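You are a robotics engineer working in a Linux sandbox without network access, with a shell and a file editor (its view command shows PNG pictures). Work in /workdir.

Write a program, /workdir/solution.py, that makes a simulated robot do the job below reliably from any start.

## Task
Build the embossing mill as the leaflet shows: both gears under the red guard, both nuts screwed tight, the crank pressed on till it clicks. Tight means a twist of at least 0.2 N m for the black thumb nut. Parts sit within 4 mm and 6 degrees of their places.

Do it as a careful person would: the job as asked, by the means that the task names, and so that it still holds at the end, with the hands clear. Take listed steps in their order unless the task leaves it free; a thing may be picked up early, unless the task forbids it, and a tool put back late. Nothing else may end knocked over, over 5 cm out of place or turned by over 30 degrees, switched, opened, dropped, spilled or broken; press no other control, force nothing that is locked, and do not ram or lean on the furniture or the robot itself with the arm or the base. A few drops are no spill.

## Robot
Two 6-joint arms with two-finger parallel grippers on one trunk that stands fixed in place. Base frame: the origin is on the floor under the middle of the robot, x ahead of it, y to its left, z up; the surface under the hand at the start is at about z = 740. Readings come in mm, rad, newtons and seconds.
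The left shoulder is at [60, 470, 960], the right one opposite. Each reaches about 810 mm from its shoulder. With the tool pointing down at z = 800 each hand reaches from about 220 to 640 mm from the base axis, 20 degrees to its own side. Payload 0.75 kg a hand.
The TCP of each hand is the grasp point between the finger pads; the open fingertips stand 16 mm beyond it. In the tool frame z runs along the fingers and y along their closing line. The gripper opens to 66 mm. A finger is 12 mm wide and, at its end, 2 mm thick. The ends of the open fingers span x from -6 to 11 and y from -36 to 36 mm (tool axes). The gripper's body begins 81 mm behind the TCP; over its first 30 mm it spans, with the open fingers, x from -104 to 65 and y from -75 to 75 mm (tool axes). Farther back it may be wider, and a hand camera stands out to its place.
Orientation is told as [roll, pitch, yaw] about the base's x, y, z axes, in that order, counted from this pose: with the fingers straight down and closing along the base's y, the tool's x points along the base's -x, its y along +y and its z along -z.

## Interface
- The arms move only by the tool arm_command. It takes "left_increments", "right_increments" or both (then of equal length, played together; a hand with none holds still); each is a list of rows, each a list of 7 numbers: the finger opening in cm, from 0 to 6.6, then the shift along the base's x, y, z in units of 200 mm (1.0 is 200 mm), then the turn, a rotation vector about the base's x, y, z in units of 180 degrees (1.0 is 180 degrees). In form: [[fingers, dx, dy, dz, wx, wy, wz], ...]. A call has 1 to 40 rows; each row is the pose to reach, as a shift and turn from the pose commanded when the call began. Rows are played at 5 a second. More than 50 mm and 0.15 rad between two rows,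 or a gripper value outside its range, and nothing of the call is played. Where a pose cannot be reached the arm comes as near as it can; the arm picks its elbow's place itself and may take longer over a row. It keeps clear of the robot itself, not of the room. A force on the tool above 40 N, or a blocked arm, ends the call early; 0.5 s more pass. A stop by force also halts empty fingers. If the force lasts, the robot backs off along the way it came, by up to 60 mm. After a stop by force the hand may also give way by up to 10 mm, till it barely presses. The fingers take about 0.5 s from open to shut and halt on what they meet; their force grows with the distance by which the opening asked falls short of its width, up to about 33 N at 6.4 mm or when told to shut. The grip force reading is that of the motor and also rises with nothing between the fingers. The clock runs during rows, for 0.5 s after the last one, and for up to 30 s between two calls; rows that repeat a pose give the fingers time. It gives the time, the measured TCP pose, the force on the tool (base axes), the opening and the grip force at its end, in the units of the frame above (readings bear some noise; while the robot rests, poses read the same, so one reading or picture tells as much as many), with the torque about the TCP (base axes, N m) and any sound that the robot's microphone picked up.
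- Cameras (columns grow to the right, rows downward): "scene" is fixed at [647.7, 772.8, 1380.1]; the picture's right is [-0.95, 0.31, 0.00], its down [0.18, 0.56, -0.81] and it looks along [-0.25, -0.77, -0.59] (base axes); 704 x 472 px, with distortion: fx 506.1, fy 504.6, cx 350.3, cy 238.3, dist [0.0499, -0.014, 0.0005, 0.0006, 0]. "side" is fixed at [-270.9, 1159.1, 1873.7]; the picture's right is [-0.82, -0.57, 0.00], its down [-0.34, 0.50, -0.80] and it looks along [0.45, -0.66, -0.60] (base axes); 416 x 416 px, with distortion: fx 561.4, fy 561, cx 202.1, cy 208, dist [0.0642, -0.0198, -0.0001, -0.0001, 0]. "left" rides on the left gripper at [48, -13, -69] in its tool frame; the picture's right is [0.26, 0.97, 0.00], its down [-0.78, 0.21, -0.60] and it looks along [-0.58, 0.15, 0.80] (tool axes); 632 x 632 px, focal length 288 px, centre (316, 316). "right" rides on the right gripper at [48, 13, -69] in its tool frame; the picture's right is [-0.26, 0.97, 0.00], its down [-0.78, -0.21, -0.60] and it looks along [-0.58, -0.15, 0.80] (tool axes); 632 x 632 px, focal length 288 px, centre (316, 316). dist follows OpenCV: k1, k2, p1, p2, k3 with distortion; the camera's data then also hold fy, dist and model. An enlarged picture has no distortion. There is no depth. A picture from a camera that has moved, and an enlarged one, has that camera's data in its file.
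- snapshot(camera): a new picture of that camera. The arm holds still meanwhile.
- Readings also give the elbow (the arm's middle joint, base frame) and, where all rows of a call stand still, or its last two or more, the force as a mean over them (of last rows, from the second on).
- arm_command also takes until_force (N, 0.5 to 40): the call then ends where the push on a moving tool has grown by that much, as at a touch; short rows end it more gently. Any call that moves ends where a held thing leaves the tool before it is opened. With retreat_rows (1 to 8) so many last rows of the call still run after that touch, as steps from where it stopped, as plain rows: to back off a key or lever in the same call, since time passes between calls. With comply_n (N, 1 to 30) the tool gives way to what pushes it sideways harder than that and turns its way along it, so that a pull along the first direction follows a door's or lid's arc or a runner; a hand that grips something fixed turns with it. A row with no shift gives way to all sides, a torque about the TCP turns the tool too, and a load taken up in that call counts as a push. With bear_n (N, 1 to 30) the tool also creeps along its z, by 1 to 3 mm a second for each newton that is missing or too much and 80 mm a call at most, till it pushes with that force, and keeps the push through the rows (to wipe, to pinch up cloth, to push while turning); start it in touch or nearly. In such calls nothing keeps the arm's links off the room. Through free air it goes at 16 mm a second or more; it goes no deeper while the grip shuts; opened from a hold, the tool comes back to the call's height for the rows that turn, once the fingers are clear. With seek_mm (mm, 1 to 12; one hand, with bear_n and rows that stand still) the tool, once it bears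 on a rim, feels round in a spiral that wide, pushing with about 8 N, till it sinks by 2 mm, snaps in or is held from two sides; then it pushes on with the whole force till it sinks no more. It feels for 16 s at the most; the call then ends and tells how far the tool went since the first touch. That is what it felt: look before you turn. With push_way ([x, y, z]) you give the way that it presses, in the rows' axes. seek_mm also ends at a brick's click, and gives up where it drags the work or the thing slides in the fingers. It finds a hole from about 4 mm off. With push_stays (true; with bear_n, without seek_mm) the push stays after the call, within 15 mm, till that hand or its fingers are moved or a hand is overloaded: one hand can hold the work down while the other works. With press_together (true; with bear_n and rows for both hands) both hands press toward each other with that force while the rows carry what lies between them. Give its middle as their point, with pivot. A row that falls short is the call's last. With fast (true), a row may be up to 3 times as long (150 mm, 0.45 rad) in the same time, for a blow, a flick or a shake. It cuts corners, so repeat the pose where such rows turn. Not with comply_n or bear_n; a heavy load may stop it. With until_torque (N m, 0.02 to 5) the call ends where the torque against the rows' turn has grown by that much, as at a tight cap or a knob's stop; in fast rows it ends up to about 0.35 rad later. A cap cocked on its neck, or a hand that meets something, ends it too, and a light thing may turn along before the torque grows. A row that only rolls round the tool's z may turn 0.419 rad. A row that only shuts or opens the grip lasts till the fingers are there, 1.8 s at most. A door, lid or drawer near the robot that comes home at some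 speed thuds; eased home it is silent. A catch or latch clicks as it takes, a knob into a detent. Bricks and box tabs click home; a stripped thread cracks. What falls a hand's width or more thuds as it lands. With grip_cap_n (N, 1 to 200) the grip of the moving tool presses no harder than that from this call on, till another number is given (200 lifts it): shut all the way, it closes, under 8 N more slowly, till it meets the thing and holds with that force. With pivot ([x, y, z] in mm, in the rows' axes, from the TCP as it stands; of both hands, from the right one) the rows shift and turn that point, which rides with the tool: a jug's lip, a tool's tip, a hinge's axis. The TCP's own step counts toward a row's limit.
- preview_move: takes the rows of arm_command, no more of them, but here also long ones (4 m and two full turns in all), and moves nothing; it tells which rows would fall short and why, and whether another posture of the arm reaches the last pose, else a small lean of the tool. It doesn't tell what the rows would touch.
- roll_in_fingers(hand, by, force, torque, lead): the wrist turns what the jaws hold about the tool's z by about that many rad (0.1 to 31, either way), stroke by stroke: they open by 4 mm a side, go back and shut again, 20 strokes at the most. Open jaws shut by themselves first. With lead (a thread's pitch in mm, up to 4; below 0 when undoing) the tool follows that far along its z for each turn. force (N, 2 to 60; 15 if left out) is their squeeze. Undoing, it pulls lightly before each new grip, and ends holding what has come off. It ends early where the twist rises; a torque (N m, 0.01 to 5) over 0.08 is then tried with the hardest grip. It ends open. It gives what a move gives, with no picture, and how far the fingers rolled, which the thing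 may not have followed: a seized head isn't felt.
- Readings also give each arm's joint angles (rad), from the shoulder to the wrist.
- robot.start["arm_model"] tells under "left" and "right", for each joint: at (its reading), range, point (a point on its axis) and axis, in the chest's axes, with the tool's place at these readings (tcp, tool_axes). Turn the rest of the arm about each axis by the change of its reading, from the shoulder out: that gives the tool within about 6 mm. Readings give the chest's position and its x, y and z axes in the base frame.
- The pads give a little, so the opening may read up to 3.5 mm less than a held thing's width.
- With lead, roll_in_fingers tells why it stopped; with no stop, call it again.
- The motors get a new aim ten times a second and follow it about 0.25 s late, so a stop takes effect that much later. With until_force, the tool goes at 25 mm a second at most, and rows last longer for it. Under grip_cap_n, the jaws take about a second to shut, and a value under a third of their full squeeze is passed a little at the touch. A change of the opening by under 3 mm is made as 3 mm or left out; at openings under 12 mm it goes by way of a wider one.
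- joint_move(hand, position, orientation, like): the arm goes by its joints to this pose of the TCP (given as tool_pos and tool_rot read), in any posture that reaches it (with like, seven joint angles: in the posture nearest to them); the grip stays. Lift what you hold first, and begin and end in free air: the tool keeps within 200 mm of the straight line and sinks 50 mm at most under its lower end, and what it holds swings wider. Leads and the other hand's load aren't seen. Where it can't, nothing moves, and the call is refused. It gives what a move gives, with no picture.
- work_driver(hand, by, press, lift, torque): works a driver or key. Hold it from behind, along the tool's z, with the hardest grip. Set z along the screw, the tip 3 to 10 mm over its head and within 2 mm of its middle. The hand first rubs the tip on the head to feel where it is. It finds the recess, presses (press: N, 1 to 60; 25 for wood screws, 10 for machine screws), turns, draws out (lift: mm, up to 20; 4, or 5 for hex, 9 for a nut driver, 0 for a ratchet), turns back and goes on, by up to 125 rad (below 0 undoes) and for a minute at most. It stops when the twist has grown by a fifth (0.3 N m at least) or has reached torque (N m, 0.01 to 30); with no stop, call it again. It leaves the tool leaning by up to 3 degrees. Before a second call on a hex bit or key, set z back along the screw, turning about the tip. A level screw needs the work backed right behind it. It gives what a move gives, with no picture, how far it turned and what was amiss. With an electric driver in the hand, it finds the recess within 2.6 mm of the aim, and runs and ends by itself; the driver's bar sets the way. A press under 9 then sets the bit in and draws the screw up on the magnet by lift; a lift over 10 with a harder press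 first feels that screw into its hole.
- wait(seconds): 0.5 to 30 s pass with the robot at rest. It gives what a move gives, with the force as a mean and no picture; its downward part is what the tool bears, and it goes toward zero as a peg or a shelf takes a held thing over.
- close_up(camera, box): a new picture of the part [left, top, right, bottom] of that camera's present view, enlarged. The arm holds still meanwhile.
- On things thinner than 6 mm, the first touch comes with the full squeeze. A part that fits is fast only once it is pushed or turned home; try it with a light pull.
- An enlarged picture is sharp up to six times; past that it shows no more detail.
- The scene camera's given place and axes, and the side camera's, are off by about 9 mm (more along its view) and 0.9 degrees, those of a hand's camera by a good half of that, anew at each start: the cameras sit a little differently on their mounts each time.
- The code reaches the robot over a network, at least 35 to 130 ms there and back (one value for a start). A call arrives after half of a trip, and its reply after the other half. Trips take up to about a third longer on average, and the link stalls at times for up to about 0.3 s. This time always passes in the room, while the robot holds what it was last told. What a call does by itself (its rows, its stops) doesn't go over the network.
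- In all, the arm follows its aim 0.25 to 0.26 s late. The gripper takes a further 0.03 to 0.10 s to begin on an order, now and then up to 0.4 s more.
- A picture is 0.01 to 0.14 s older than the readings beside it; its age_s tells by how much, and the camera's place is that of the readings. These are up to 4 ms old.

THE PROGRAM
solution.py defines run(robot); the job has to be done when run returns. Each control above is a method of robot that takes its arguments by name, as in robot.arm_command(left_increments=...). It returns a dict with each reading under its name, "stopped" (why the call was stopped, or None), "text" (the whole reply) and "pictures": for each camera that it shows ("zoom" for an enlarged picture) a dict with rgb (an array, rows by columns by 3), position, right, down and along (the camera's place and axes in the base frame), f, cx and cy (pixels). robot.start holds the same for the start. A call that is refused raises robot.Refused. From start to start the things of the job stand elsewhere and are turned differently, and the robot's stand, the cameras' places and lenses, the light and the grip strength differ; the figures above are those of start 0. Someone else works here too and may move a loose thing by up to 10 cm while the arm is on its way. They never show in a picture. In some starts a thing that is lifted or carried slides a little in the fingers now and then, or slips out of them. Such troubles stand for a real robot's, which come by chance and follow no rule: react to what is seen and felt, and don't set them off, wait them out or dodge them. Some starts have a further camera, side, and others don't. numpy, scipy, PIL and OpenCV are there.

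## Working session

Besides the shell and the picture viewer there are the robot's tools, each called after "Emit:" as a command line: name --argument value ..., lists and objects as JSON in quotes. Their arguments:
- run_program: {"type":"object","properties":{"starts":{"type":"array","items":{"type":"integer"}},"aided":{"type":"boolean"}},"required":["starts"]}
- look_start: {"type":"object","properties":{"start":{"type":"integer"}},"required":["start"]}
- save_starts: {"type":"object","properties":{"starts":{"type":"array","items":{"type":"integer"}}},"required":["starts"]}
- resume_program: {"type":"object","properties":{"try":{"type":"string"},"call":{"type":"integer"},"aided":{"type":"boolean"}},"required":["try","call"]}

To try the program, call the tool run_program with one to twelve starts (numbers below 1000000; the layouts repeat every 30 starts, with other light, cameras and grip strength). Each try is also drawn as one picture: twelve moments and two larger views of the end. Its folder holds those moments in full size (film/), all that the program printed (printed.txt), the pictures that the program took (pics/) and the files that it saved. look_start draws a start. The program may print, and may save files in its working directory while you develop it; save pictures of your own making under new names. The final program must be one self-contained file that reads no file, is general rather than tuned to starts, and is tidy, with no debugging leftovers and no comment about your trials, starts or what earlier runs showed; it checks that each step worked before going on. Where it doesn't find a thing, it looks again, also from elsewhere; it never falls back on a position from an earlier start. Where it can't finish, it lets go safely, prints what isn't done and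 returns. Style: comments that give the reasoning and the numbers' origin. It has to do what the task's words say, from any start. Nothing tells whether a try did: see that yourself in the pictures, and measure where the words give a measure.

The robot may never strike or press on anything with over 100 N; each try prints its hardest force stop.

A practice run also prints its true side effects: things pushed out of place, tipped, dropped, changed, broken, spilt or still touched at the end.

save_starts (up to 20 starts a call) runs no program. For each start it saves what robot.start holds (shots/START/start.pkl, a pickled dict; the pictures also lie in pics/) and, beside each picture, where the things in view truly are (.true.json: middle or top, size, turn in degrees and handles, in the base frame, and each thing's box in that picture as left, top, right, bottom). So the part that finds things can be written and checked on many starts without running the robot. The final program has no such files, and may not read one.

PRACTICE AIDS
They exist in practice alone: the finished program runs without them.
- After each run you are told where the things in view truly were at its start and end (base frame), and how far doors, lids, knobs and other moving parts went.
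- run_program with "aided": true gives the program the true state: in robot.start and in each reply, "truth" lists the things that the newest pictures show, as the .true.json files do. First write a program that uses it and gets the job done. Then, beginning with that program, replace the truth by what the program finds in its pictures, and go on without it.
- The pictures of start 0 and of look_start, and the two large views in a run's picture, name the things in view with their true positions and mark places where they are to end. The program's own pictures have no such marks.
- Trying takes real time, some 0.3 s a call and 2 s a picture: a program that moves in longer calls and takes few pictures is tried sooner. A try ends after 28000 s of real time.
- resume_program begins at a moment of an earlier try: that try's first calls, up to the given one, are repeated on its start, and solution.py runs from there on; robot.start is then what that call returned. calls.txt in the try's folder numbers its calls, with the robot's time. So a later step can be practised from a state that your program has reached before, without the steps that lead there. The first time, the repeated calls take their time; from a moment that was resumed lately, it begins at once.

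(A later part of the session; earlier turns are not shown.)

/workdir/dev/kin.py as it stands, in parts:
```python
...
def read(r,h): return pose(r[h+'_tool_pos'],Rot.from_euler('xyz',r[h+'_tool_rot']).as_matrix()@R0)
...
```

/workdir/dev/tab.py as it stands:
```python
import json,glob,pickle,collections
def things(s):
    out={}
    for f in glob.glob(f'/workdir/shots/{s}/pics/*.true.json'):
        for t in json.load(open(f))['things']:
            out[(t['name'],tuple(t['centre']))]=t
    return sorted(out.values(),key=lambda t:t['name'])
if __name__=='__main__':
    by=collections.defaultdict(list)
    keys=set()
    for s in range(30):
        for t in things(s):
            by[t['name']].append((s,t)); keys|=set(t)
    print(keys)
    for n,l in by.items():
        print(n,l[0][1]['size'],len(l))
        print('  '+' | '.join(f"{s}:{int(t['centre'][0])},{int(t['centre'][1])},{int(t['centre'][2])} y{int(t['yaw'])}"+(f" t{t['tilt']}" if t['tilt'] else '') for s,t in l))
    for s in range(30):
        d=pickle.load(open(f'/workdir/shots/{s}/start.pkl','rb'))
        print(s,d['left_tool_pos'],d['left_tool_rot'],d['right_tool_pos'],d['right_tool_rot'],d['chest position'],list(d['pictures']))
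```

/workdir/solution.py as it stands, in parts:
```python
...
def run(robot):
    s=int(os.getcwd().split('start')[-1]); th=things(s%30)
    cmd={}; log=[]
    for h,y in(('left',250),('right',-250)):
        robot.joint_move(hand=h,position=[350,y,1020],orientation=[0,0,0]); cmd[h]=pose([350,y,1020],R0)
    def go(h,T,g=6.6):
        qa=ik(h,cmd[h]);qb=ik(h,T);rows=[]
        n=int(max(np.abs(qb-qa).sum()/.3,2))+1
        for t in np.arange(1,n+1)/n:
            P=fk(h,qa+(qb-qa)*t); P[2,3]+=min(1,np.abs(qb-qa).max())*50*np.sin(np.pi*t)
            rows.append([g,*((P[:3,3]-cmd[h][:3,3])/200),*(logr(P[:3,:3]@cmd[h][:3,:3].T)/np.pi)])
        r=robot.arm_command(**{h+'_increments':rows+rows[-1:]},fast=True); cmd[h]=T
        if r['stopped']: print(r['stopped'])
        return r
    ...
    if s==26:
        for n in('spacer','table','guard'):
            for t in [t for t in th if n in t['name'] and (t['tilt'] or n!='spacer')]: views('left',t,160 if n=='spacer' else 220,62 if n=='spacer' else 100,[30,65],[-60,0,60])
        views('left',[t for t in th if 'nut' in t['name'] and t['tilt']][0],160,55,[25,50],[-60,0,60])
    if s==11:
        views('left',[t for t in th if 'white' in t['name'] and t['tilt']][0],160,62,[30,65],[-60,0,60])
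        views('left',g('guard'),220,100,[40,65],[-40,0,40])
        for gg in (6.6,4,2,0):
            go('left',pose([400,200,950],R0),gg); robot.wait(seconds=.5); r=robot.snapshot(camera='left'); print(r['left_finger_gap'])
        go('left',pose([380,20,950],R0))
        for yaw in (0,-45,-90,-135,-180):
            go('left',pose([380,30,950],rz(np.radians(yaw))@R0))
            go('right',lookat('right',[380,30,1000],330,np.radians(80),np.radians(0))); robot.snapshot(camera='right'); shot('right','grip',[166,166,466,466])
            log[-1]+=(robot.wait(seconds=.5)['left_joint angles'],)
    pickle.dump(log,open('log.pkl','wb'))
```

Emit:
run_program --starts '[0,8,2,20,26,11]'

```text
start 0: the program crashed; ended at 6 s after 4 calls; force stops 0; side effects: none; picture: runs/007_start0/film.png
truly, at the start (base frame, mm): mill base middle [494.0, 2.0, 798.0], turned -119.0 degrees; bronze bearing middle [295.0, 151.0, 747.0], turned -53.0 degrees; bronze bearing middle [556.0, 299.0, 755.0], turned 61.0 degrees; black spacer bearing middle [460.0, 300.0, 763.0], turned -48.0 degrees; black spacer bearing middle [553.0, 247.0, 763.0], turned 152.0 degrees; white top bearing middle [343.0, 201.0, 749.0], turned -89.0 degrees; white top bearing middle [636.0, 158.0, 757.0], turned -129.0 degrees; plain steel roller middle [427.0, -254.0, 769.0], turned 165.0 degrees; engraved brass roller middle [489.0, -280.0, 769.0], turned 165.0 degrees; top plate middle [578.0, -285.0, 760.0], turned -105.0 degrees; feed table middle [632.0, 356.0, 778.0], turned -89.0 degrees; feed table middle [633.0, 261.0, 778.0], turned -89.0 degrees; gear guard middle [562.0, 371.0, 797.0], turned 109.0 degrees; black thumb nut middle [447.0, 395.0, 755.0], turned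 -108.0 degrees; black thumb nut middle [585.0, 157.0, 755.0], turned -58.0 degrees; crank middle [543.0, -411.0, 758.0], turned -15.0 degrees
truly, at the end (base frame, mm): mill base middle [494.0, 2.0, 798.0], turned -119.0 degrees; bronze bearing middle [295.0, 151.0, 747.0], turned -53.0 degrees; bronze bearing middle [556.0, 299.0, 755.0], turned 61.0 degrees; black spacer bearing middle [460.0, 300.0, 763.0], turned -48.0 degrees; black spacer bearing middle [553.0, 247.0, 763.0], turned 152.0 degrees; white top bearing middle [343.0, 201.0, 749.0], turned -89.0 degrees; white top bearing middle [636.0, 158.0, 757.0], turned -129.0 degrees; plain steel roller middle [427.0, -254.0, 769.0], turned 165.0 degrees; engraved brass roller middle [489.0, -280.0, 769.0], turned 165.0 degrees; top plate middle [578.0, -285.0, 760.0], turned -105.0 degrees; feed table middle [632.0, 356.0, 778.0], turned -89.0 degrees; feed table middle [633.0, 261.0, 778.0], turned -89.0 degrees; gear guard middle [562.0, 371.0, 797.0], turned 109.0 degrees; black thumb nut middle [447.0, 395.0, 755.0], turned -108.0 degrees; black thumb nut middle [585.0, 157.0, 755.0], turned -58.0 degrees; crank middle [543.0, -411.0, 758.0], turned -15.0 degrees
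Traceback (most recent call last):
  File "solution.py", line 30, in run
    for n in('bronze','white'): views('left',min([t for t in th if n in t['name']],key=lambda t:t['centre'][0]),150,62,[30,55,85],[-50,0,50])
                                ~~~~~^^^^^^^^^^^^^^^^^^^^^^^^^^^^^^^^^^^^^^^^^^^^^^^^^^^^^^^^^^^^^^^^^^^^^^^^^^^^^^^^^^^^^^^^^^^^^^^^^^^^^^^^
  File "solution.py", line 27, in views
    go(h,T); shot(h,t['name'],[316-half,316-half,316+half,316+half])
             ~~~~^^^^^^^^^^^^^^^^^^^^^^^^^^^^^^^^^^^^^^^^^^^^^^^^^^^
  File "solution.py", line 20, in shot
    r=robot.close_up(camera=h,box=box); p=r['pictures']['zoom']; log.append((name,h,{k:v for k,v in p.items() if k!='rgb'},r[h+'_joint angles'],r[h+'_tool_pos'],r[h+'_tool_rot']))
                                                                                                                           ~^^^^^^^^^^^^^^^^^^^
KeyError: 'left_joint angles'

start 8: the program crashed; ended at 6 s after 4 calls; force stops 0; side effects: none; picture: runs/007_start8/film.png
truly, at the start (base frame, mm): mill base middle [406.0, 3.0, 798.0], turned 57.0 degrees; bronze bearing middle [305.0, 250.0, 747.0], turned 41.0 degrees; bronze bearing middle [478.0, 209.0, 755.0], turned -173.0 degrees; black spacer bearing middle [389.0, 275.0, 763.0], turned -82.0 degrees; black spacer bearing middle [532.0, 209.0, 763.0], turned 1.0 degrees; white top bearing middle [298.0, 138.0, 749.0], turned -93.0 degrees; white top bearing middle [447.0, 139.0, 757.0], turned -137.0 degrees; plain steel roller middle [401.0, -286.0, 769.0], turned -179.0 degrees; engraved brass roller middle [468.0, -293.0, 769.0], turned -179.0 degrees; top plate middle [555.0, -272.0, 760.0], turned -89.0 degrees; feed table middle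 [546.0, 439.0, 755.0], turned 10.0 degrees; feed table middle [518.0, 308.0, 778.0], turned -75.0 degrees; gear guard middle [592.0, 217.0, 765.0], turned 105.0 degrees; black thumb nut middle [411.0, 382.0, 755.0], turned -70.0 degrees; black thumb nut middle [473.0, 388.0, 755.0], turned -113.0 degrees; crank middle [557.0, -403.0, 758.0], turned 1.0 degrees
truly, at the end (base frame, mm): mill base middle [406.0, 3.0, 798.0], turned 57.0 degrees; bronze bearing middle [305.0, 250.0, 747.0], turned 41.0 degrees; bronze bearing middle [478.0, 209.0, 755.0], turned -173.0 degrees; black spacer bearing middle [389.0, 275.0, 763.0], turned -82.0 degrees; black spacer bearing middle [532.0, 209.0, 763.0], turned 1.0 degrees; white top bearing middle [298.0, 138.0, 749.0], turned -93.0 degrees; white top bearing middle [447.0, 139.0, 757.0], turned -137.0 degrees; plain steel roller middle [401.0, -286.0, 769.0], turned -179.0 degrees; engraved brass roller middle [468.0, -293.0, 769.0], turned -179.0 degrees; top plate middle [555.0, -272.0, 760.0], turned -89.0 degrees; feed table middle [546.0, 439.0, 755.0], turned 10.0 degrees; feed table middle [518.0, 308.0, 778.0], turned -75.0 degrees; gear guard middle [592.0, 217.0, 765.0], turned 105.0 degrees; black thumb nut middle [411.0, 382.0, 755.0], turned -70.0 degrees; black thumb nut middle [473.0, 388.0, 755.0], turned -113.0 degrees; crank middle [557.0, -403.0, 758.0], turned 1.0 degrees
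Traceback (most recent call last):
  File "solution.py", line 33, in run
    views('left',g('base'),260,130,[25,45,70,88],[-50,0,50]); go('left',pose([350,400,1020],R0))
    ~~~~~^^^^^^^^^^^^^^^^^^^^^^^^^^^^^^^^^^^^^^^^^^^^^^^^^^^
  File "solution.py", line 27, in views
    go(h,T); shot(h,t['name'],[316-half,316-half,316+half,316+half])
             ~~~~^^^^^^^^^^^^^^^^^^^^^^^^^^^^^^^^^^^^^^^^^^^^^^^^^^^
  File "solution.py", line 20, in shot
    r=robot.close_up(camera=h,box=box); p=r['pictures']['zoom']; log.append((name,h,{k:v for k,v in p.items() if k!='rgb'},r[h+'_joint angles'],r[h+'_tool_pos'],r[h+'_tool_rot']))
                                                                                                                           ~^^^^^^^^^^^^^^^^^^^
KeyError: 'left_joint angles'

start 2: the program crashed; ended at 6 s after 4 calls; force stops 0; side effects: none; picture: runs/007_start2/film.png
truly, at the start (base frame, mm): mill base middle [487.0, -25.0, 798.0], turned 91.0 degrees; bronze bearing middle [352.0, 161.0, 752.0], turned -32.0 degrees; bronze bearing middle [532.0, 269.0, 755.0], turned 164.0 degrees; black spacer bearing middle [427.0, 228.0, 763.0], turned 135.0 degrees; black spacer bearing middle [522.0, 331.0, 763.0], turned -166.0 degrees; white top bearing middle [293.0, 258.0, 749.0], turned -139.0 degrees; white top bearing middle [535.0, 405.0, 754.0], turned -179.0 degrees; plain steel roller middle [409.0, -282.0, 769.0], turned -179.0 degrees; engraved brass roller middle [476.0, -289.0, 769.0], turned -179.0 degrees; top plate middle [563.0, -268.0, 760.0], turned -89.0 degrees; feed table middle [664.0, 358.0, 755.0], turned 97.0 degrees; feed table middle [466.0, 162.0, 778.0], turned -171.0 degrees; gear guard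 middle [609.0, 141.0, 797.0], turned -102.0 degrees; black thumb nut middle [352.0, 265.0, 751.0], turned -91.0 degrees; black thumb nut middle [544.0, 167.0, 755.0], turned -148.0 degrees; crank middle [565.0, -399.0, 758.0], turned 1.0 degrees
truly, at the end (base frame, mm): mill base middle [487.0, -25.0, 798.0], turned 91.0 degrees; bronze bearing middle [352.0, 161.0, 752.0], turned -32.0 degrees; bronze bearing middle [532.0, 269.0, 755.0], turned 164.0 degrees; black spacer bearing middle [427.0, 228.0, 763.0], turned 135.0 degrees; black spacer bearing middle [522.0, 331.0, 763.0], turned -166.0 degrees; white top bearing middle [293.0, 258.0, 749.0], turned -139.0 degrees; white top bearing middle [535.0, 405.0, 754.0], turned -179.0 degrees; plain steel roller middle [409.0, -282.0, 769.0], turned -179.0 degrees; engraved brass roller middle [476.0, -289.0, 769.0], turned -179.0 degrees; top plate middle [563.0, -268.0, 760.0], turned -89.0 degrees; feed table middle [664.0, 358.0, 755.0], turned 97.0 degrees; feed table middle [466.0, 162.0, 778.0], turned -171.0 degrees; gear guard middle [609.0, 141.0, 797.0], turned -102.0 degrees; black thumb nut middle [352.0, 265.0, 751.0], turned -91.0 degrees; black thumb nut middle [544.0, 167.0, 755.0], turned -148.0 degrees; crank middle [565.0, -399.0, 758.0], turned 1.0 degrees
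Traceback (most recent call last):
  File "solution.py", line 36, in run
    for n in('steel','brass','plate','crank'): views('right',g(n),200,125 if n!='crank' else 90,[30,55,85],[-60,0,60])
                                               ~~~~~^^^^^^^^^^^^^^^^^^^^^^^^^^^^^^^^^^^^^^^^^^^^^^^^^^^^^^^^^^^^^^^^^^
  File "solution.py", line 27, in views
    go(h,T); shot(h,t['name'],[316-half,316-half,316+half,316+half])
             ~~~~^^^^^^^^^^^^^^^^^^^^^^^^^^^^^^^^^^^^^^^^^^^^^^^^^^^
  File "solution.py", line 20, in shot
    r=robot.close_up(camera=h,box=box); p=r['pictures']['zoom']; log.append((name,h,{k:v for k,v in p.items() if k!='rgb'},r[h+'_joint angles'],r[h+'_tool_pos'],r[h+'_tool_rot']))
                                                                                                                           ~^^^^^^^^^^^^^^^^^^^
KeyError: 'right_joint angles'

start 20: the program crashed; ended at 6 s after 4 calls; force stops 0; side effects: none; picture: runs/007_start20/film.png
truly, at the start (base frame, mm): mill base middle [452.0, -113.0, 798.0], turned -107.0 degrees; bronze bearing middle [400.0, 97.0, 755.0], turned 127.0 degrees; bronze bearing middle [601.0, 26.0, 753.0], turned 169.0 degrees; black spacer bearing middle [433.0, 288.0, 763.0], turned -179.0 degrees; black spacer bearing middle [561.0, 68.0, 763.0], turned 96.0 degrees; white top bearing middle [462.0, 223.0, 757.0], turned -172.0 degrees; white top bearing middle [503.0, 147.0, 757.0], turned -110.0 degrees; plain steel roller middle [436.0, -354.0, 769.0], turned -179.0 degrees; engraved brass roller middle [503.0, -361.0, 769.0], turned -179.0 degrees; top plate middle [590.0, -340.0, 760.0], turned -89.0 degrees; feed table middle [574.0, 290.0, 778.0], turned 57.0 degrees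; feed table middle [591.0, 187.0, 778.0], turned -29.0 degrees; gear guard middle [401.0, 52.0, 757.0], turned -142.0 degrees; black thumb nut middle [316.0, 81.0, 747.0], turned 140.0 degrees; black thumb nut middle [504.0, 296.0, 755.0], turned 80.0 degrees; crank middle [592.0, -471.0, 758.0], turned 1.0 degrees
truly, at the end (base frame, mm): mill base middle [452.0, -113.0, 798.0], turned -107.0 degrees; bronze bearing middle [400.0, 97.0, 755.0], turned 127.0 degrees; bronze bearing middle [601.0, 26.0, 753.0], turned 169.0 degrees; black spacer bearing middle [433.0, 288.0, 763.0], turned -179.0 degrees; black spacer bearing middle [561.0, 68.0, 763.0], turned 96.0 degrees; white top bearing middle [462.0, 223.0, 757.0], turned -172.0 degrees; white top bearing middle [503.0, 147.0, 757.0], turned -110.0 degrees; plain steel roller middle [436.0, -354.0, 769.0], turned -179.0 degrees; engraved brass roller middle [503.0, -361.0, 769.0], turned -179.0 degrees; top plate middle [590.0, -340.0, 760.0], turned -89.0 degrees; feed table middle [574.0, 290.0, 778.0], turned 57.0 degrees; feed table middle [591.0, 187.0, 778.0], turned -29.0 degrees; gear guard middle [401.0, 52.0, 757.0], turned -142.0 degrees; black thumb nut middle [316.0, 81.0, 747.0], turned 140.0 degrees; black thumb nut middle [504.0, 296.0, 755.0], turned 80.0 degrees; crank middle [592.0, -471.0, 758.0], turned 1.0 degrees
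Traceback (most recent call last):
  File "solution.py", line 39, in run
    views('left',min([t for t in th if n in t['name']],key=lambda t:t['centre'][0]),150 if n!='guard' else 220,62 if n!='guard' else 100,[30,55,85],[-50,0,50])
    ~~~~~^^^^^^^^^^^^^^^^^^^^^^^^^^^^^^^^^^^^^^^^^^^^^^^^^^^^^^^^^^^^^^^^^^^^^^^^^^^^^^^^^^^^^^^^^^^^^^^^^^^^^^^^^^^^^^^^^^^^^^^^^^^^^^^^^^^^^^^^^^^^^^^^^^^^^^
  File "solution.py", line 27, in views
    go(h,T); shot(h,t['name'],[316-half,316-half,316+half,316+half])
             ~~~~^^^^^^^^^^^^^^^^^^^^^^^^^^^^^^^^^^^^^^^^^^^^^^^^^^^
  File "solution.py", line 20, in shot
    r=robot.close_up(camera=h,box=box); p=r['pictures']['zoom']; log.append((name,h,{k:v for k,v in p.items() if k!='rgb'},r[h+'_joint angles'],r[h+'_tool_pos'],r[h+'_tool_rot']))
                                                                                                                           ~^^^^^^^^^^^^^^^^^^^
KeyError: 'left_joint angles'

start 26: the program crashed; ended at 6 s after 4 calls; force stops 0; side effects: none; picture: runs/007_start26/film.png
truly, at the start (base frame, mm): mill base middle [527.0, -22.0, 798.0], turned -68.0 degrees; bronze bearing middle [296.0, 263.0, 747.0], turned -94.0 degrees; bronze bearing middle [575.0, 127.0, 752.0], turned 27.0 degrees; black spacer bearing middle [385.0, 432.0, 750.0], turned -113.0 degrees; black spacer bearing middle [617.0, 219.0, 763.0], turned 130.0 degrees; white top bearing middle [324.0, 204.0, 749.0], turned 173.0 degrees; white top bearing middle [510.0, 217.0, 757.0], turned 91.0 degrees; plain steel roller middle [403.0, -282.0, 769.0], turned -178.0 degrees; engraved brass roller middle [470.0, -289.0, 769.0], turned -178.0 degrees; top plate middle [557.0, -267.0, 760.0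], turned -88.0 degrees; feed table middle [571.0, 441.0, 760.0], turned 87.0 degrees; feed table middle [515.0, 288.0, 778.0], turned -96.0 degrees; gear guard middle [495.0, 351.0, 797.0], turned 91.0 degrees; black thumb nut middle [412.0, 336.0, 755.0], turned -31.0 degrees; black thumb nut middle [460.0, 402.0, 751.0], turned -114.0 degrees; crank middle [561.0, -398.0, 758.0], turned 2.0 degrees
truly, at the end (base frame, mm): mill base middle [527.0, -22.0, 798.0], turned -68.0 degrees; bronze bearing middle [296.0, 263.0, 747.0], turned -94.0 degrees; bronze bearing middle [575.0, 127.0, 752.0], turned 27.0 degrees; black spacer bearing middle [385.0, 432.0, 750.0], turned -113.0 degrees; black spacer bearing middle [617.0, 219.0, 763.0], turned 130.0 degrees; white top bearing middle [324.0, 204.0, 749.0], turned 173.0 degrees; white top bearing middle [510.0, 217.0, 757.0], turned 91.0 degrees; plain steel roller middle [403.0, -282.0, 769.0], turned -178.0 degrees; engraved brass roller middle [470.0, -289.0, 769.0], turned -178.0 degrees; top plate middle [557.0, -267.0, 760.0], turned -88.0 degrees; feed table middle [571.0, 441.0, 760.0], turned 87.0 degrees; feed table middle [515.0, 288.0, 778.0], turned -96.0 degrees; gear guard middle [495.0, 351.0, 797.0], turned 91.0 degrees; black thumb nut middle [412.0, 336.0, 755.0], turned -31.0 degrees; black thumb nut middle [460.0, 402.0, 751.0], turned -114.0 degrees; crank middle [561.0, -398.0, 758.0], turned 2.0 degrees
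Traceback (most recent call last):
  File "solution.py", line 42, in run
    for t in [t for t in th if n in t['name'] and (t['tilt'] or n!='spacer')]: views('left',t,160 if n=='spacer' else 220,62 if n=='spacer' else 100,[30,65],[-60,0,60])
                                                                               ~~~~~^^^^^^^^^^^^^^^^^^^^^^^^^^^^^^^^^^^^^^^^^^^^^^^^^^^^^^^^^^^^^^^^^^^^^^^^^^^^^^^^^^^^
  File "solution.py", line 27, in views
    go(h,T); shot(h,t['name'],[316-half,316-half,316+half,316+half])
             ~~~~^^^^^^^^^^^^^^^^^^^^^^^^^^^^^^^^^^^^^^^^^^^^^^^^^^^
  File "solution.py", line 20, in shot
    r=robot.close_up(camera=h,box=box); p=r['pictures']['zoom']; log.append((name,h,{k:v for k,v in p.items() if k!='rgb'},r[h+'_joint angles'],r[h+'_tool_pos'],r[h+'_tool_rot']))
                                                                                                                           ~^^^^^^^^^^^^^^^^^^^
KeyError: 'left_joint angles'

start 11: the program crashed; ended at 6 s after 4 calls; force stops 0; side effects: none; picture: runs/007_start11/film.png
truly, at the start (base frame, mm): mill base middle [553.0, -4.0, 798.0], turned -108.0 degrees; bronze bearing middle [322.0, 133.0, 747.0], turned -94.0 degrees; bronze bearing middle [552.0, 156.0, 755.0], turned -127.0 degrees; black spacer bearing middle [450.0, 127.0, 760.0], turned -23.0 degrees; black spacer bearing middle [575.0, 343.0, 763.0], turned -124.0 degrees; white top bearing middle [435.0, 251.0, 757.0], turned 69.0 degrees; white top bearing middle [563.0, 415.0, 750.0], turned -55.0 degrees; plain steel roller middle [464.0, -258.0, 769.0], turned 172.0 degrees; engraved brass roller middle [529.0, -277.0, 769.0], turned 172.0 degrees; top plate middle [619.0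, -270.0, 760.0], turned -98.0 degrees; feed table middle [673.0, 375.0, 778.0], turned 66.0 degrees; feed table middle [603.0, 246.0, 778.0], turned -163.0 degrees; gear guard middle [707.0, 235.0, 749.0], turned -109.0 degrees; black thumb nut middle [440.0, 206.0, 755.0], turned 105.0 degrees; black thumb nut middle [531.0, 240.0, 755.0], turned -81.0 degrees; crank middle [599.0, -400.0, 758.0], turned -8.0 degrees
truly, at the end (base frame, mm): mill base middle [553.0, -4.0, 798.0], turned -108.0 degrees; bronze bearing middle [322.0, 133.0, 747.0], turned -94.0 degrees; bronze bearing middle [552.0, 156.0, 755.0], turned -127.0 degrees; black spacer bearing middle [450.0, 127.0, 760.0], turned -23.0 degrees; black spacer bearing middle [575.0, 343.0, 763.0], turned -124.0 degrees; white top bearing middle [435.0, 251.0, 757.0], turned 69.0 degrees; white top bearing middle [563.0, 415.0, 750.0], turned -55.0 degrees; plain steel roller middle [464.0, -258.0, 769.0], turned 172.0 degrees; engraved brass roller middle [529.0, -277.0, 769.0], turned 172.0 degrees; top plate middle [619.0, -270.0, 760.0], turned -98.0 degrees; feed table middle [673.0, 375.0, 778.0], turned 66.0 degrees; feed table middle [603.0, 246.0, 778.0], turned -163.0 degrees; gear guard middle [707.0, 235.0, 749.0], turned -109.0 degrees; black thumb nut middle [440.0, 206.0, 755.0], turned 105.0 degrees; black thumb nut middle [531.0, 240.0, 755.0], turned -81.0 degrees; crank middle [599.0, -400.0, 758.0], turned -8.0 degrees
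Traceback (most recent call last):
  File "solution.py", line 45, in run
    views('left',[t for t in th if 'white' in t['name'] and t['tilt']][0],160,62,[30,65],[-60,0,60])
    ~~~~~^^^^^^^^^^^^^^^^^^^^^^^^^^^^^^^^^^^^^^^^^^^^^^^^^^^^^^^^^^^^^^^^^^^^^^^^^^^^^^^^^^^^^^^^^^^
  File "solution.py", line 27, in views
    go(h,T); shot(h,t['name'],[316-half,316-half,316+half,316+half])
             ~~~~^^^^^^^^^^^^^^^^^^^^^^^^^^^^^^^^^^^^^^^^^^^^^^^^^^^
  File "solution.py", line 20, in shot
    r=robot.close_up(camera=h,box=box); p=r['pictures']['zoom']; log.append((name,h,{k:v for k,v in p.items() if k!='rgb'},r[h+'_joint angles'],r[h+'_tool_pos'],r[h+'_tool_rot']))
                                                                                                                           ~^^^^^^^^^^^^^^^^^^^
KeyError: 'left_joint angles'
```

```bash
cd /workdir; python3 - <<'E'
s=open('solution.py').read()
s=s.replace("p=r['pictures']['zoom']; log.append","p=r['pictures']['zoom']; r=last[0]; log.append")
s=s.replace("cmd={}; log=[]","cmd={}; log=[]; last=[None]")
s=s.replace("if r['stopped']: print(r['stopped'])","last[0]=r\n        if r['stopped']: print(r['stopped'])")
s=s.replace("robot.wait(seconds=.5); r=robot.snapshot(camera='left'); print","r=robot.wait(seconds=.5); robot.snapshot(camera='left'); print")
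open('solution.py','w').write(s)
E
cat > /tmp/mock.py <<'E'
import sys,os,numpy as np,runpy
class R:
    def __getattr__(s,n):
        def f(**k):
            for h in('left','right'):
                if h+'_increments' in k:
                    a=np.array(k[h+'_increments']); d=np.diff(np.vstack([np.zeros(7),a]),axis=0)
                    assert len(a)<=40 and np.linalg.norm(d[:,1:4],axis=1).max()<.75 and np.linalg.norm(d[:,4:],axis=1).max()<.45/np.pi*1.3
            s.__dict__['n']=s.__dict__.get('n',0)+1
            import collections
            d=collections.defaultdict(int); d['pictures']={'zoom':{}}; return d
        return f
for s in (0,8,2,20,26,11):
    os.makedirs(f'/tmp/start{s}',exist_ok=True); os.chdir(f'/tmp/start{s}'); r=R(); runpy.run_path('/workdir/solution.py')['run'](r); print(s,r.n)
E
python3 /tmp/mock.py
```

```text
0 27
8 27
2 68
20 38
26 50
0
0
0
0
11 50
```

Emit:
run_program --starts '[0,8,2,20,26,11]'

```text
start 0: the program ran to its end; ended at 31 s after 27 calls; force stops 0; side effects: none; picture: runs/008_start0/film.png
truly, at the start (base frame, mm): mill base middle [494.0, 2.0, 798.0], turned -119.0 degrees; bronze bearing middle [295.0, 151.0, 747.0], turned -53.0 degrees; bronze bearing middle [556.0, 299.0, 755.0], turned 61.0 degrees; black spacer bearing middle [460.0, 300.0, 763.0], turned -48.0 degrees; black spacer bearing middle [553.0, 247.0, 763.0], turned 152.0 degrees; white top bearing middle [343.0, 201.0, 749.0], turned -89.0 degrees; white top bearing middle [636.0, 158.0, 757.0], turned -129.0 degrees; plain steel roller middle [427.0, -254.0, 769.0], turned 165.0 degrees; engraved brass roller middle [489.0, -280.0, 769.0], turned 165.0 degrees; top plate middle [578.0, -285.0, 760.0], turned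 -105.0 degrees; feed table middle [632.0, 356.0, 778.0], turned -89.0 degrees; feed table middle [633.0, 261.0, 778.0], turned -89.0 degrees; gear guard middle [562.0, 371.0, 797.0], turned 109.0 degrees; black thumb nut middle [447.0, 395.0, 755.0], turned -108.0 degrees; black thumb nut middle [585.0, 157.0, 755.0], turned -58.0 degrees; crank middle [543.0, -411.0, 758.0], turned -15.0 degrees
truly, at the end (base frame, mm): mill base middle [494.0, 2.0, 798.0], turned -119.0 degrees; bronze bearing middle [295.0, 151.0, 747.0], turned -53.0 degrees; bronze bearing middle [556.0, 299.0, 755.0], turned 61.0 degrees; black spacer bearing middle [460.0, 300.0, 763.0], turned -48.0 degrees; black spacer bearing middle [553.0, 247.0, 763.0], turned 152.0 degrees; white top bearing middle [343.0, 201.0, 749.0], turned -89.0 degrees; white top bearing middle [636.0, 158.0, 757.0], turned -129.0 degrees; plain steel roller middle [427.0, -254.0, 769.0], turned 165.0 degrees; engraved brass roller middle [489.0, -280.0, 769.0], turned 165.0 degrees; top plate middle [578.0, -285.0, 760.0], turned -105.0 degrees; feed table middle [632.0, 356.0, 778.0], turned -89.0 degrees; feed table middle [633.0, 261.0, 778.0], turned -89.0 degrees; gear guard middle [562.0, 371.0, 797.0], turned 109.0 degrees; black thumb nut middle [447.0, 395.0, 755.0], turned -108.0 degrees; black thumb nut middle [585.0, 157.0, 755.0], turned -58.0 degrees; crank middle [543.0, -411.0, 758.0], turned -15.0 degrees

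start 8: the program ran to its end; ended at 46 s after 27 calls; force stops 0; side effects: none; picture: runs/008_start8/film.png
truly, at the start (base frame, mm): mill base middle [406.0, 3.0, 798.0], turned 57.0 degrees; bronze bearing middle [305.0, 250.0, 747.0], turned 41.0 degrees; bronze bearing middle [478.0, 209.0, 755.0], turned -173.0 degrees; black spacer bearing middle [389.0, 275.0, 763.0], turned -82.0 degrees; black spacer bearing middle [532.0, 209.0, 763.0], turned 1.0 degrees; white top bearing middle [298.0, 138.0, 749.0], turned -93.0 degrees; white top bearing middle [447.0, 139.0, 757.0], turned -137.0 degrees; plain steel roller middle [401.0, -286.0, 769.0], turned -179.0 degrees; engraved brass roller middle [468.0, -293.0, 769.0], turned -179.0 degrees; top plate middle [555.0, -272.0, 760.0], turned -89.0 degrees; feed table middle [546.0, 439.0, 755.0], turned 10.0 degrees; feed table middle [518.0, 308.0, 778.0], turned -75.0 degrees; gear guard middle [592.0, 217.0, 765.0], turned 105.0 degrees; black thumb nut middle [411.0, 382.0, 755.0], turned -70.0 degrees; black thumb nut middle [473.0, 388.0, 755.0], turned -113.0 degrees; crank middle [557.0, -403.0, 758.0], turned 1.0 degrees
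truly, at the end (base frame, mm): mill base middle [406.0, 3.0, 798.0], turned 57.0 degrees; bronze bearing middle [305.0, 250.0, 747.0], turned 41.0 degrees; bronze bearing middle [478.0, 209.0, 755.0], turned -173.0 degrees; black spacer bearing middle [389.0, 275.0, 763.0], turned -82.0 degrees; black spacer bearing middle [532.0, 209.0, 763.0], turned 1.0 degrees; white top bearing middle [298.0, 138.0, 749.0], turned -93.0 degrees; white top bearing middle [447.0, 139.0, 757.0], turned -137.0 degrees; plain steel roller middle [401.0, -286.0, 769.0], turned -179.0 degrees; engraved brass roller middle [468.0, -293.0, 769.0], turned -179.0 degrees; top plate middle [555.0, -272.0, 760.0], turned -89.0 degrees; feed table middle [546.0, 439.0, 755.0], turned 10.0 degrees; feed table middle [518.0, 308.0, 778.0], turned -75.0 degrees; gear guard middle [592.0, 217.0, 765.0], turned 105.0 degrees; black thumb nut middle [411.0, 382.0, 755.0], turned -70.0 degrees; black thumb nut middle [473.0, 388.0, 755.0], turned -113.0 degrees; crank middle [557.0, -403.0, 758.0], turned 1.0 degrees

start 2: the program ran to its end; ended at 103 s after 68 calls; force stops 0; side effects: none; picture: runs/008_start2/film.png
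truly, at the start (base frame, mm): mill base middle [487.0, -25.0, 798.0], turned 91.0 degrees; bronze bearing middle [352.0, 161.0, 752.0], turned -32.0 degrees; bronze bearing middle [532.0, 269.0, 755.0], turned 164.0 degrees; black spacer bearing middle [427.0, 228.0, 763.0], turned 135.0 degrees; black spacer bearing middle [522.0, 331.0, 763.0], turned -166.0 degrees; white top bearing middle [293.0, 258.0, 749.0], turned -139.0 degrees; white top bearing middle [535.0, 405.0, 754.0], turned -179.0 degrees; plain steel roller middle [409.0, -282.0, 769.0], turned -179.0 degrees; engraved brass roller middle [476.0, -289.0, 769.0], turned -179.0 degrees; top plate middle [563.0, -268.0, 760.0], turned -89.0 degrees; feed table middle [664.0, 358.0, 755.0], turned 97.0 degrees; feed table middle [466.0, 162.0, 778.0], turned -171.0 degrees; gear guard middle [609.0, 141.0, 797.0], turned -102.0 degrees; black thumb nut middle [352.0, 265.0, 751.0], turned -91.0 degrees; black thumb nut middle [544.0, 167.0, 755.0], turned -148.0 degrees; crank middle [565.0, -399.0, 758.0], turned 1.0 degrees
truly, at the end (base frame, mm): mill base middle [487.0, -25.0, 798.0], turned 91.0 degrees; bronze bearing middle [352.0, 161.0, 752.0], turned -32.0 degrees; bronze bearing middle [532.0, 269.0, 755.0], turned 164.0 degrees; black spacer bearing middle [427.0, 228.0, 763.0], turned 135.0 degrees; black spacer bearing middle [522.0, 331.0, 763.0], turned -166.0 degrees; white top bearing middle [293.0, 258.0, 749.0], turned -139.0 degrees; white top bearing middle [535.0, 405.0, 754.0], turned -179.0 degrees; plain steel roller middle [409.0, -282.0, 769.0], turned -179.0 degrees; engraved brass roller middle [476.0, -289.0, 769.0], turned -179.0 degrees; top plate middle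 [563.0, -268.0, 760.0], turned -89.0 degrees; feed table middle [664.0, 358.0, 755.0], turned 97.0 degrees; feed table middle [466.0, 162.0, 778.0], turned -171.0 degrees; gear guard middle [609.0, 141.0, 797.0], turned -102.0 degrees; black thumb nut middle [352.0, 265.0, 751.0], turned -91.0 degrees; black thumb nut middle [544.0, 167.0, 755.0], turned -148.0 degrees; crank middle [565.0, -399.0, 758.0], turned 1.0 degrees
stopped in row 14 (right hand): the arm was blocked; the commanded pose is now the measured one

start 20: the program ran to its end; ended at 49 s after 38 calls; force stops 0; side effects: none; picture: runs/008_start20/film.png
truly, at the start (base frame, mm): mill base middle [452.0, -113.0, 798.0], turned -107.0 degrees; bronze bearing middle [400.0, 97.0, 755.0], turned 127.0 degrees; bronze bearing middle [601.0, 26.0, 753.0], turned 169.0 degrees; black spacer bearing middle [433.0, 288.0, 763.0], turned -179.0 degrees; black spacer bearing middle [561.0, 68.0, 763.0], turned 96.0 degrees; white top bearing middle [462.0, 223.0, 757.0], turned -172.0 degrees; white top bearing middle [503.0, 147.0, 757.0], turned -110.0 degrees; plain steel roller middle [436.0, -354.0, 769.0], turned -179.0 degrees; engraved brass roller middle [503.0, -361.0, 769.0], turned -179.0 degrees; top plate middle [590.0, -340.0, 760.0], turned -89.0 degrees; feed table middle [574.0, 290.0, 778.0], turned 57.0 degrees; feed table middle [591.0, 187.0, 778.0], turned -29.0 degrees; gear guard middle [401.0, 52.0, 757.0], turned -142.0 degrees; black thumb nut middle [316.0, 81.0, 747.0], turned 140.0 degrees; black thumb nut middle [504.0, 296.0, 755.0], turned 80.0 degrees; crank middle [592.0, -471.0, 758.0], turned 1.0 degrees
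truly, at the end (base frame, mm): mill base middle [452.0, -113.0, 798.0], turned -107.0 degrees; bronze bearing middle [400.0, 97.0, 755.0], turned 127.0 degrees; bronze bearing middle [601.0, 26.0, 753.0], turned 169.0 degrees; black spacer bearing middle [433.0, 288.0, 763.0], turned -179.0 degrees; black spacer bearing middle [561.0, 68.0, 763.0], turned 96.0 degrees; white top bearing middle [462.0, 223.0, 757.0], turned -172.0 degrees; white top bearing middle [503.0, 147.0, 757.0], turned -110.0 degrees; plain steel roller middle [436.0, -354.0, 769.0], turned -179.0 degrees; engraved brass roller middle [503.0, -361.0, 769.0], turned -179.0 degrees; top plate middle [590.0, -340.0, 760.0], turned -89.0 degrees; feed table middle [574.0, 290.0, 778.0], turned 57.0 degrees; feed table middle [591.0, 187.0, 778.0], turned -29.0 degrees; gear guard middle [401.0, 52.0, 757.0], turned -142.0 degrees; black thumb nut middle [316.0, 81.0, 747.0], turned 140.0 degrees; black thumb nut middle [504.0, 296.0, 755.0], turned 80.0 degrees; crank middle [592.0, -471.0, 758.0], turned 1.0 degrees

start 26: the program ran to its end; ended at 75 s after 50 calls; force stops 0; side effects: none; picture: runs/008_start26/film.png
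truly, at the start (base frame, mm): mill base middle [527.0, -22.0, 798.0], turned -68.0 degrees; bronze bearing middle [296.0, 263.0, 747.0], turned -94.0 degrees; bronze bearing middle [575.0, 127.0, 752.0], turned 27.0 degrees; black spacer bearing middle [385.0, 432.0, 750.0], turned -113.0 degrees; black spacer bearing middle [617.0, 219.0, 763.0], turned 130.0 degrees; white top bearing middle [324.0, 204.0, 749.0], turned 173.0 degrees; white top bearing middle [510.0, 217.0, 757.0], turned 91.0 degrees; plain steel roller middle [403.0, -282.0, 769.0], turned -178.0 degrees; engraved brass roller middle [470.0, -289.0, 769.0], turned -178.0 degrees; top plate middle [557.0, -267.0, 760.0], turned -88.0 degrees; feed table middle [571.0, 441.0, 760.0], turned 87.0 degrees; feed table middle [515.0, 288.0, 778.0], turned -96.0 degrees; gear guard middle [495.0, 351.0, 797.0], turned 91.0 degrees; black thumb nut middle [412.0, 336.0, 755.0], turned -31.0 degrees; black thumb nut middle [460.0, 402.0, 751.0], turned -114.0 degrees; crank middle [561.0, -398.0, 758.0], turned 2.0 degrees
truly, at the end (base frame, mm): mill base middle [527.0, -22.0, 798.0], turned -68.0 degrees; bronze bearing middle [296.0, 263.0, 747.0], turned -94.0 degrees; bronze bearing middle [575.0, 127.0, 752.0], turned 27.0 degrees; black spacer bearing middle [385.0, 432.0, 750.0], turned -113.0 degrees; black spacer bearing middle [617.0, 219.0, 763.0], turned 130.0 degrees; white top bearing middle [324.0, 204.0, 749.0], turned 173.0 degrees; white top bearing middle [510.0, 217.0, 757.0], turned 91.0 degrees; plain steel roller middle [403.0, -282.0, 769.0], turned -178.0 degrees; engraved brass roller middle [470.0, -289.0, 769.0], turned -178.0 degrees; top plate middle [557.0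, -267.0, 760.0], turned -88.0 degrees; feed table middle [571.0, 441.0, 760.0], turned 87.0 degrees; feed table middle [515.0, 288.0, 778.0], turned -95.0 degrees; gear guard middle [494.0, 334.0, 797.0], turned 90.0 degrees; black thumb nut middle [412.0, 336.0, 755.0], turned -31.0 degrees; black thumb nut middle [460.0, 402.0, 751.0], turned -114.0 degrees; crank middle [561.0, -398.0, 758.0], turned 2.0 degrees
stopped in row 16 (left hand): the arm was blocked; the commanded pose is now the measured one

start 11: the program ran to its end; ended at 53 s after 50 calls; force stops 0; side effects: none; picture: runs/008_start11/film.png
truly, at the start (base frame, mm): mill base middle [553.0, -4.0, 798.0], turned -108.0 degrees; bronze bearing middle [322.0, 133.0, 747.0], turned -94.0 degrees; bronze bearing middle [552.0, 156.0, 755.0], turned -127.0 degrees; black spacer bearing middle [450.0, 127.0, 760.0], turned -23.0 degrees; black spacer bearing middle [575.0, 343.0, 763.0], turned -124.0 degrees; white top bearing middle [435.0, 251.0, 757.0], turned 69.0 degrees; white top bearing middle [563.0, 415.0, 750.0], turned -55.0 degrees; plain steel roller middle [464.0, -258.0, 769.0], turned 172.0 degrees; engraved brass roller middle [529.0, -277.0, 769.0], turned 172.0 degrees; top plate middle [619.0, -270.0, 760.0], turned -98.0 degrees; feed table middle [673.0, 375.0, 778.0], turned 66.0 degrees; feed table middle [603.0, 246.0, 778.0], turned -163.0 degrees; gear guard middle [707.0, 235.0, 749.0], turned -109.0 degrees; black thumb nut middle [440.0, 206.0, 755.0], turned 105.0 degrees; black thumb nut middle [531.0, 240.0, 755.0], turned -81.0 degrees; crank middle [599.0, -400.0, 758.0], turned -8.0 degrees
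truly, at the end (base frame, mm): mill base middle [553.0, -4.0, 798.0], turned -108.0 degrees; bronze bearing middle [322.0, 133.0, 747.0], turned -94.0 degrees; bronze bearing middle [552.0, 156.0, 755.0], turned -127.0 degrees; black spacer bearing middle [450.0, 127.0, 760.0], turned -23.0 degrees; black spacer bearing middle [575.0, 343.0, 763.0], turned -124.0 degrees; white top bearing middle [435.0, 251.0, 757.0], turned 69.0 degrees; white top bearing middle [563.0, 415.0, 750.0], turned -55.0 degrees; plain steel roller middle [464.0, -258.0, 769.0], turned 172.0 degrees; engraved brass roller middle [529.0, -277.0, 769.0], turned 172.0 degrees; top plate middle [619.0, -270.0, 760.0], turned -98.0 degrees; feed table middle [673.0, 375.0, 778.0], turned 66.0 degrees; feed table middle [603.0, 246.0, 778.0], turned -164.0 degrees; gear guard middle [707.0, 235.0, 749.0], turned -109.0 degrees; black thumb nut middle [440.0, 206.0, 755.0], turned 105.0 degrees; black thumb nut middle [531.0, 240.0, 755.0], turned -81.0 degrees; crank middle [599.0, -400.0, 758.0], turned -8.0 degrees
66.1
39.9
20.1
0.0
```

```bash
cd /workdir; cat > dev/mont.py <<'E'
import cv2,numpy as np,sys,glob
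def mont(ims,cols,size,out='/tmp/a.png',labels=None):
    o=[]
    for k,i in enumerate(ims):
        if isinstance(i,str): lab=i.split('/')[-1][:-4]; i=cv2.imread(i)
        else: lab=str(k)
        if labels: lab=labels[k]
        s=size/max(i.shape[:2]); i=cv2.resize(i,None,fx=s,fy=s,interpolation=cv2.INTER_AREA)
        i=cv2.copyMakeBorder(i,0,size-i.shape[0],0,size-i.shape[1],0); cv2.putText(i,lab,(3,15),0,.5,(0,255,255),1); o.append(i)
    while len(o)%cols: o.append(np.zeros_like(o[0]))
    cv2.imwrite(out,np.vstack([np.hstack(o[k:k+cols]) for k in range(0,len(o),cols)]))
if __name__=='__main__': mont(sys.argv[3:],int(sys.argv[1]),int(sys.argv[2]))
E
python3 dev/mont.py 4 400 runs/008_start8/pics/*zoom.png
```

```text
(no output)
```

View /tmp/a.png

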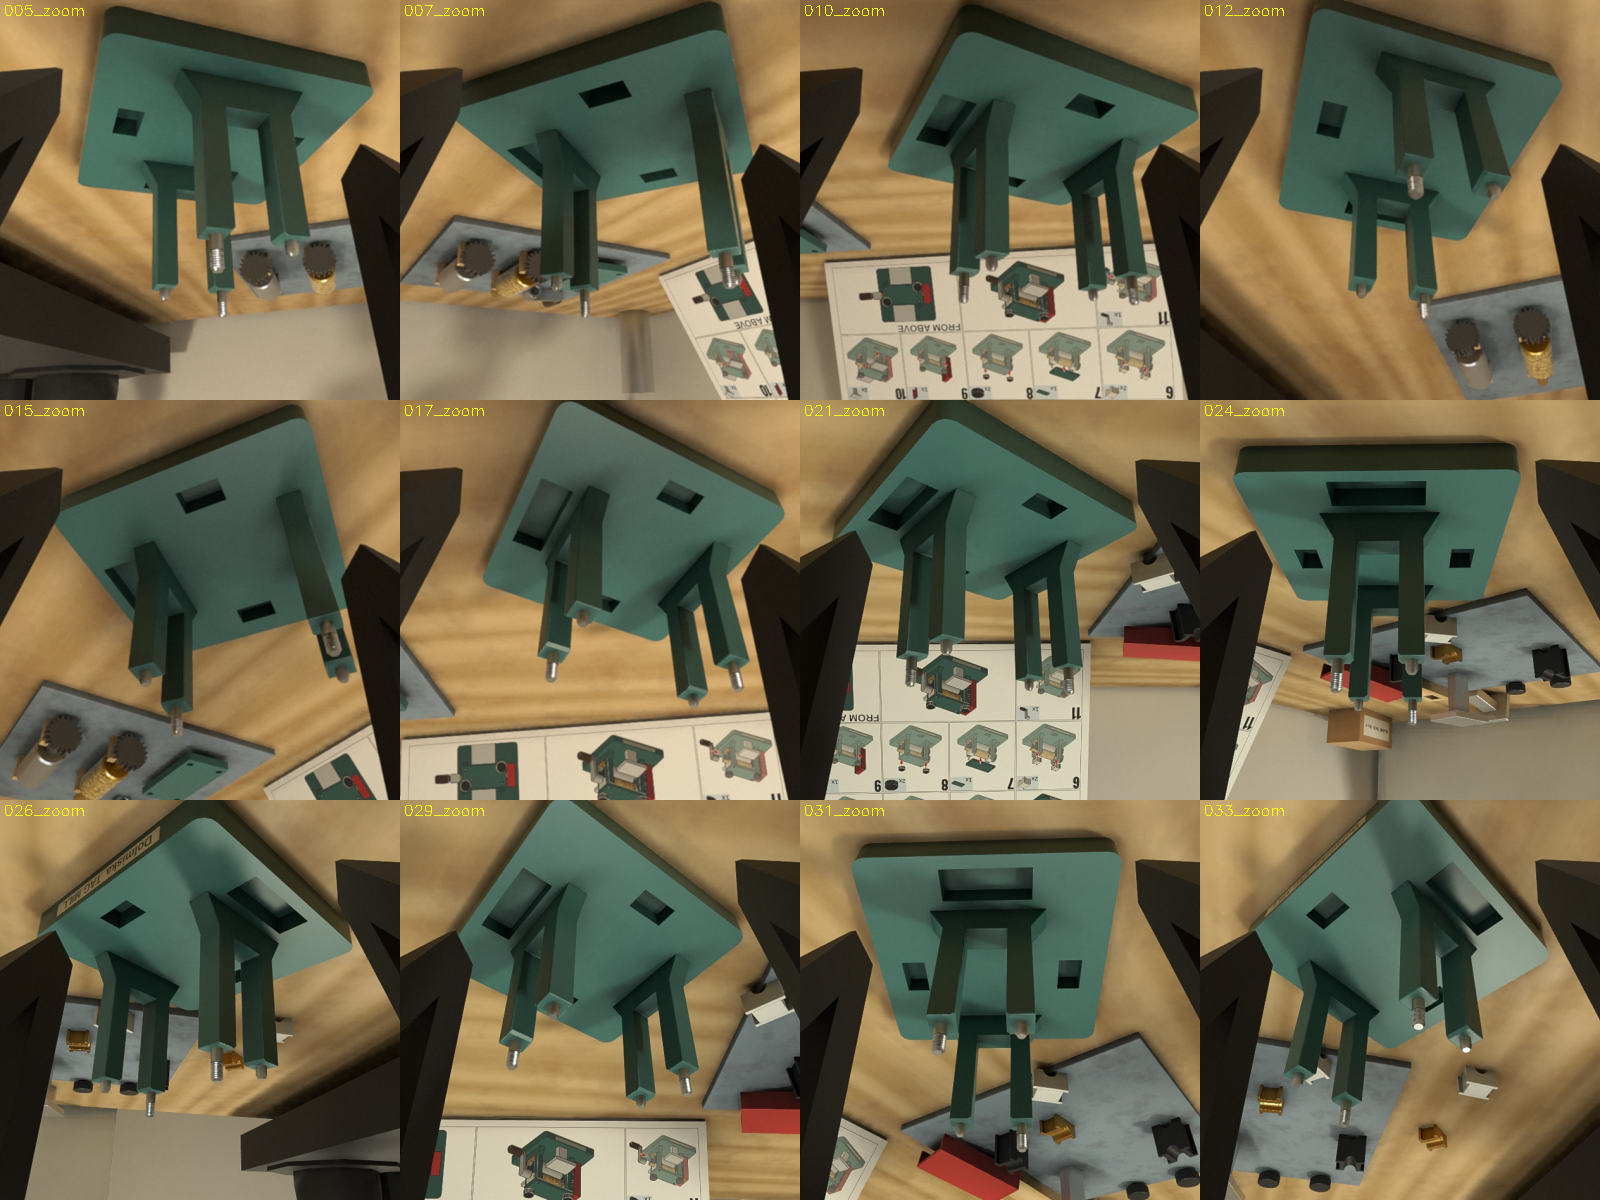

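```bash
cd /workdir; python3 dev/mont.py 5 330 runs/008_start0/pics/*zoom.png $(ls runs/008_start20/pics/*zoom.png | head -13); cp /tmp/a.png /tmp/b.png;  python3 dev/mont.py 6 280 runs/008_start2/pics/*zoom.png
```

```text
(no output)
```

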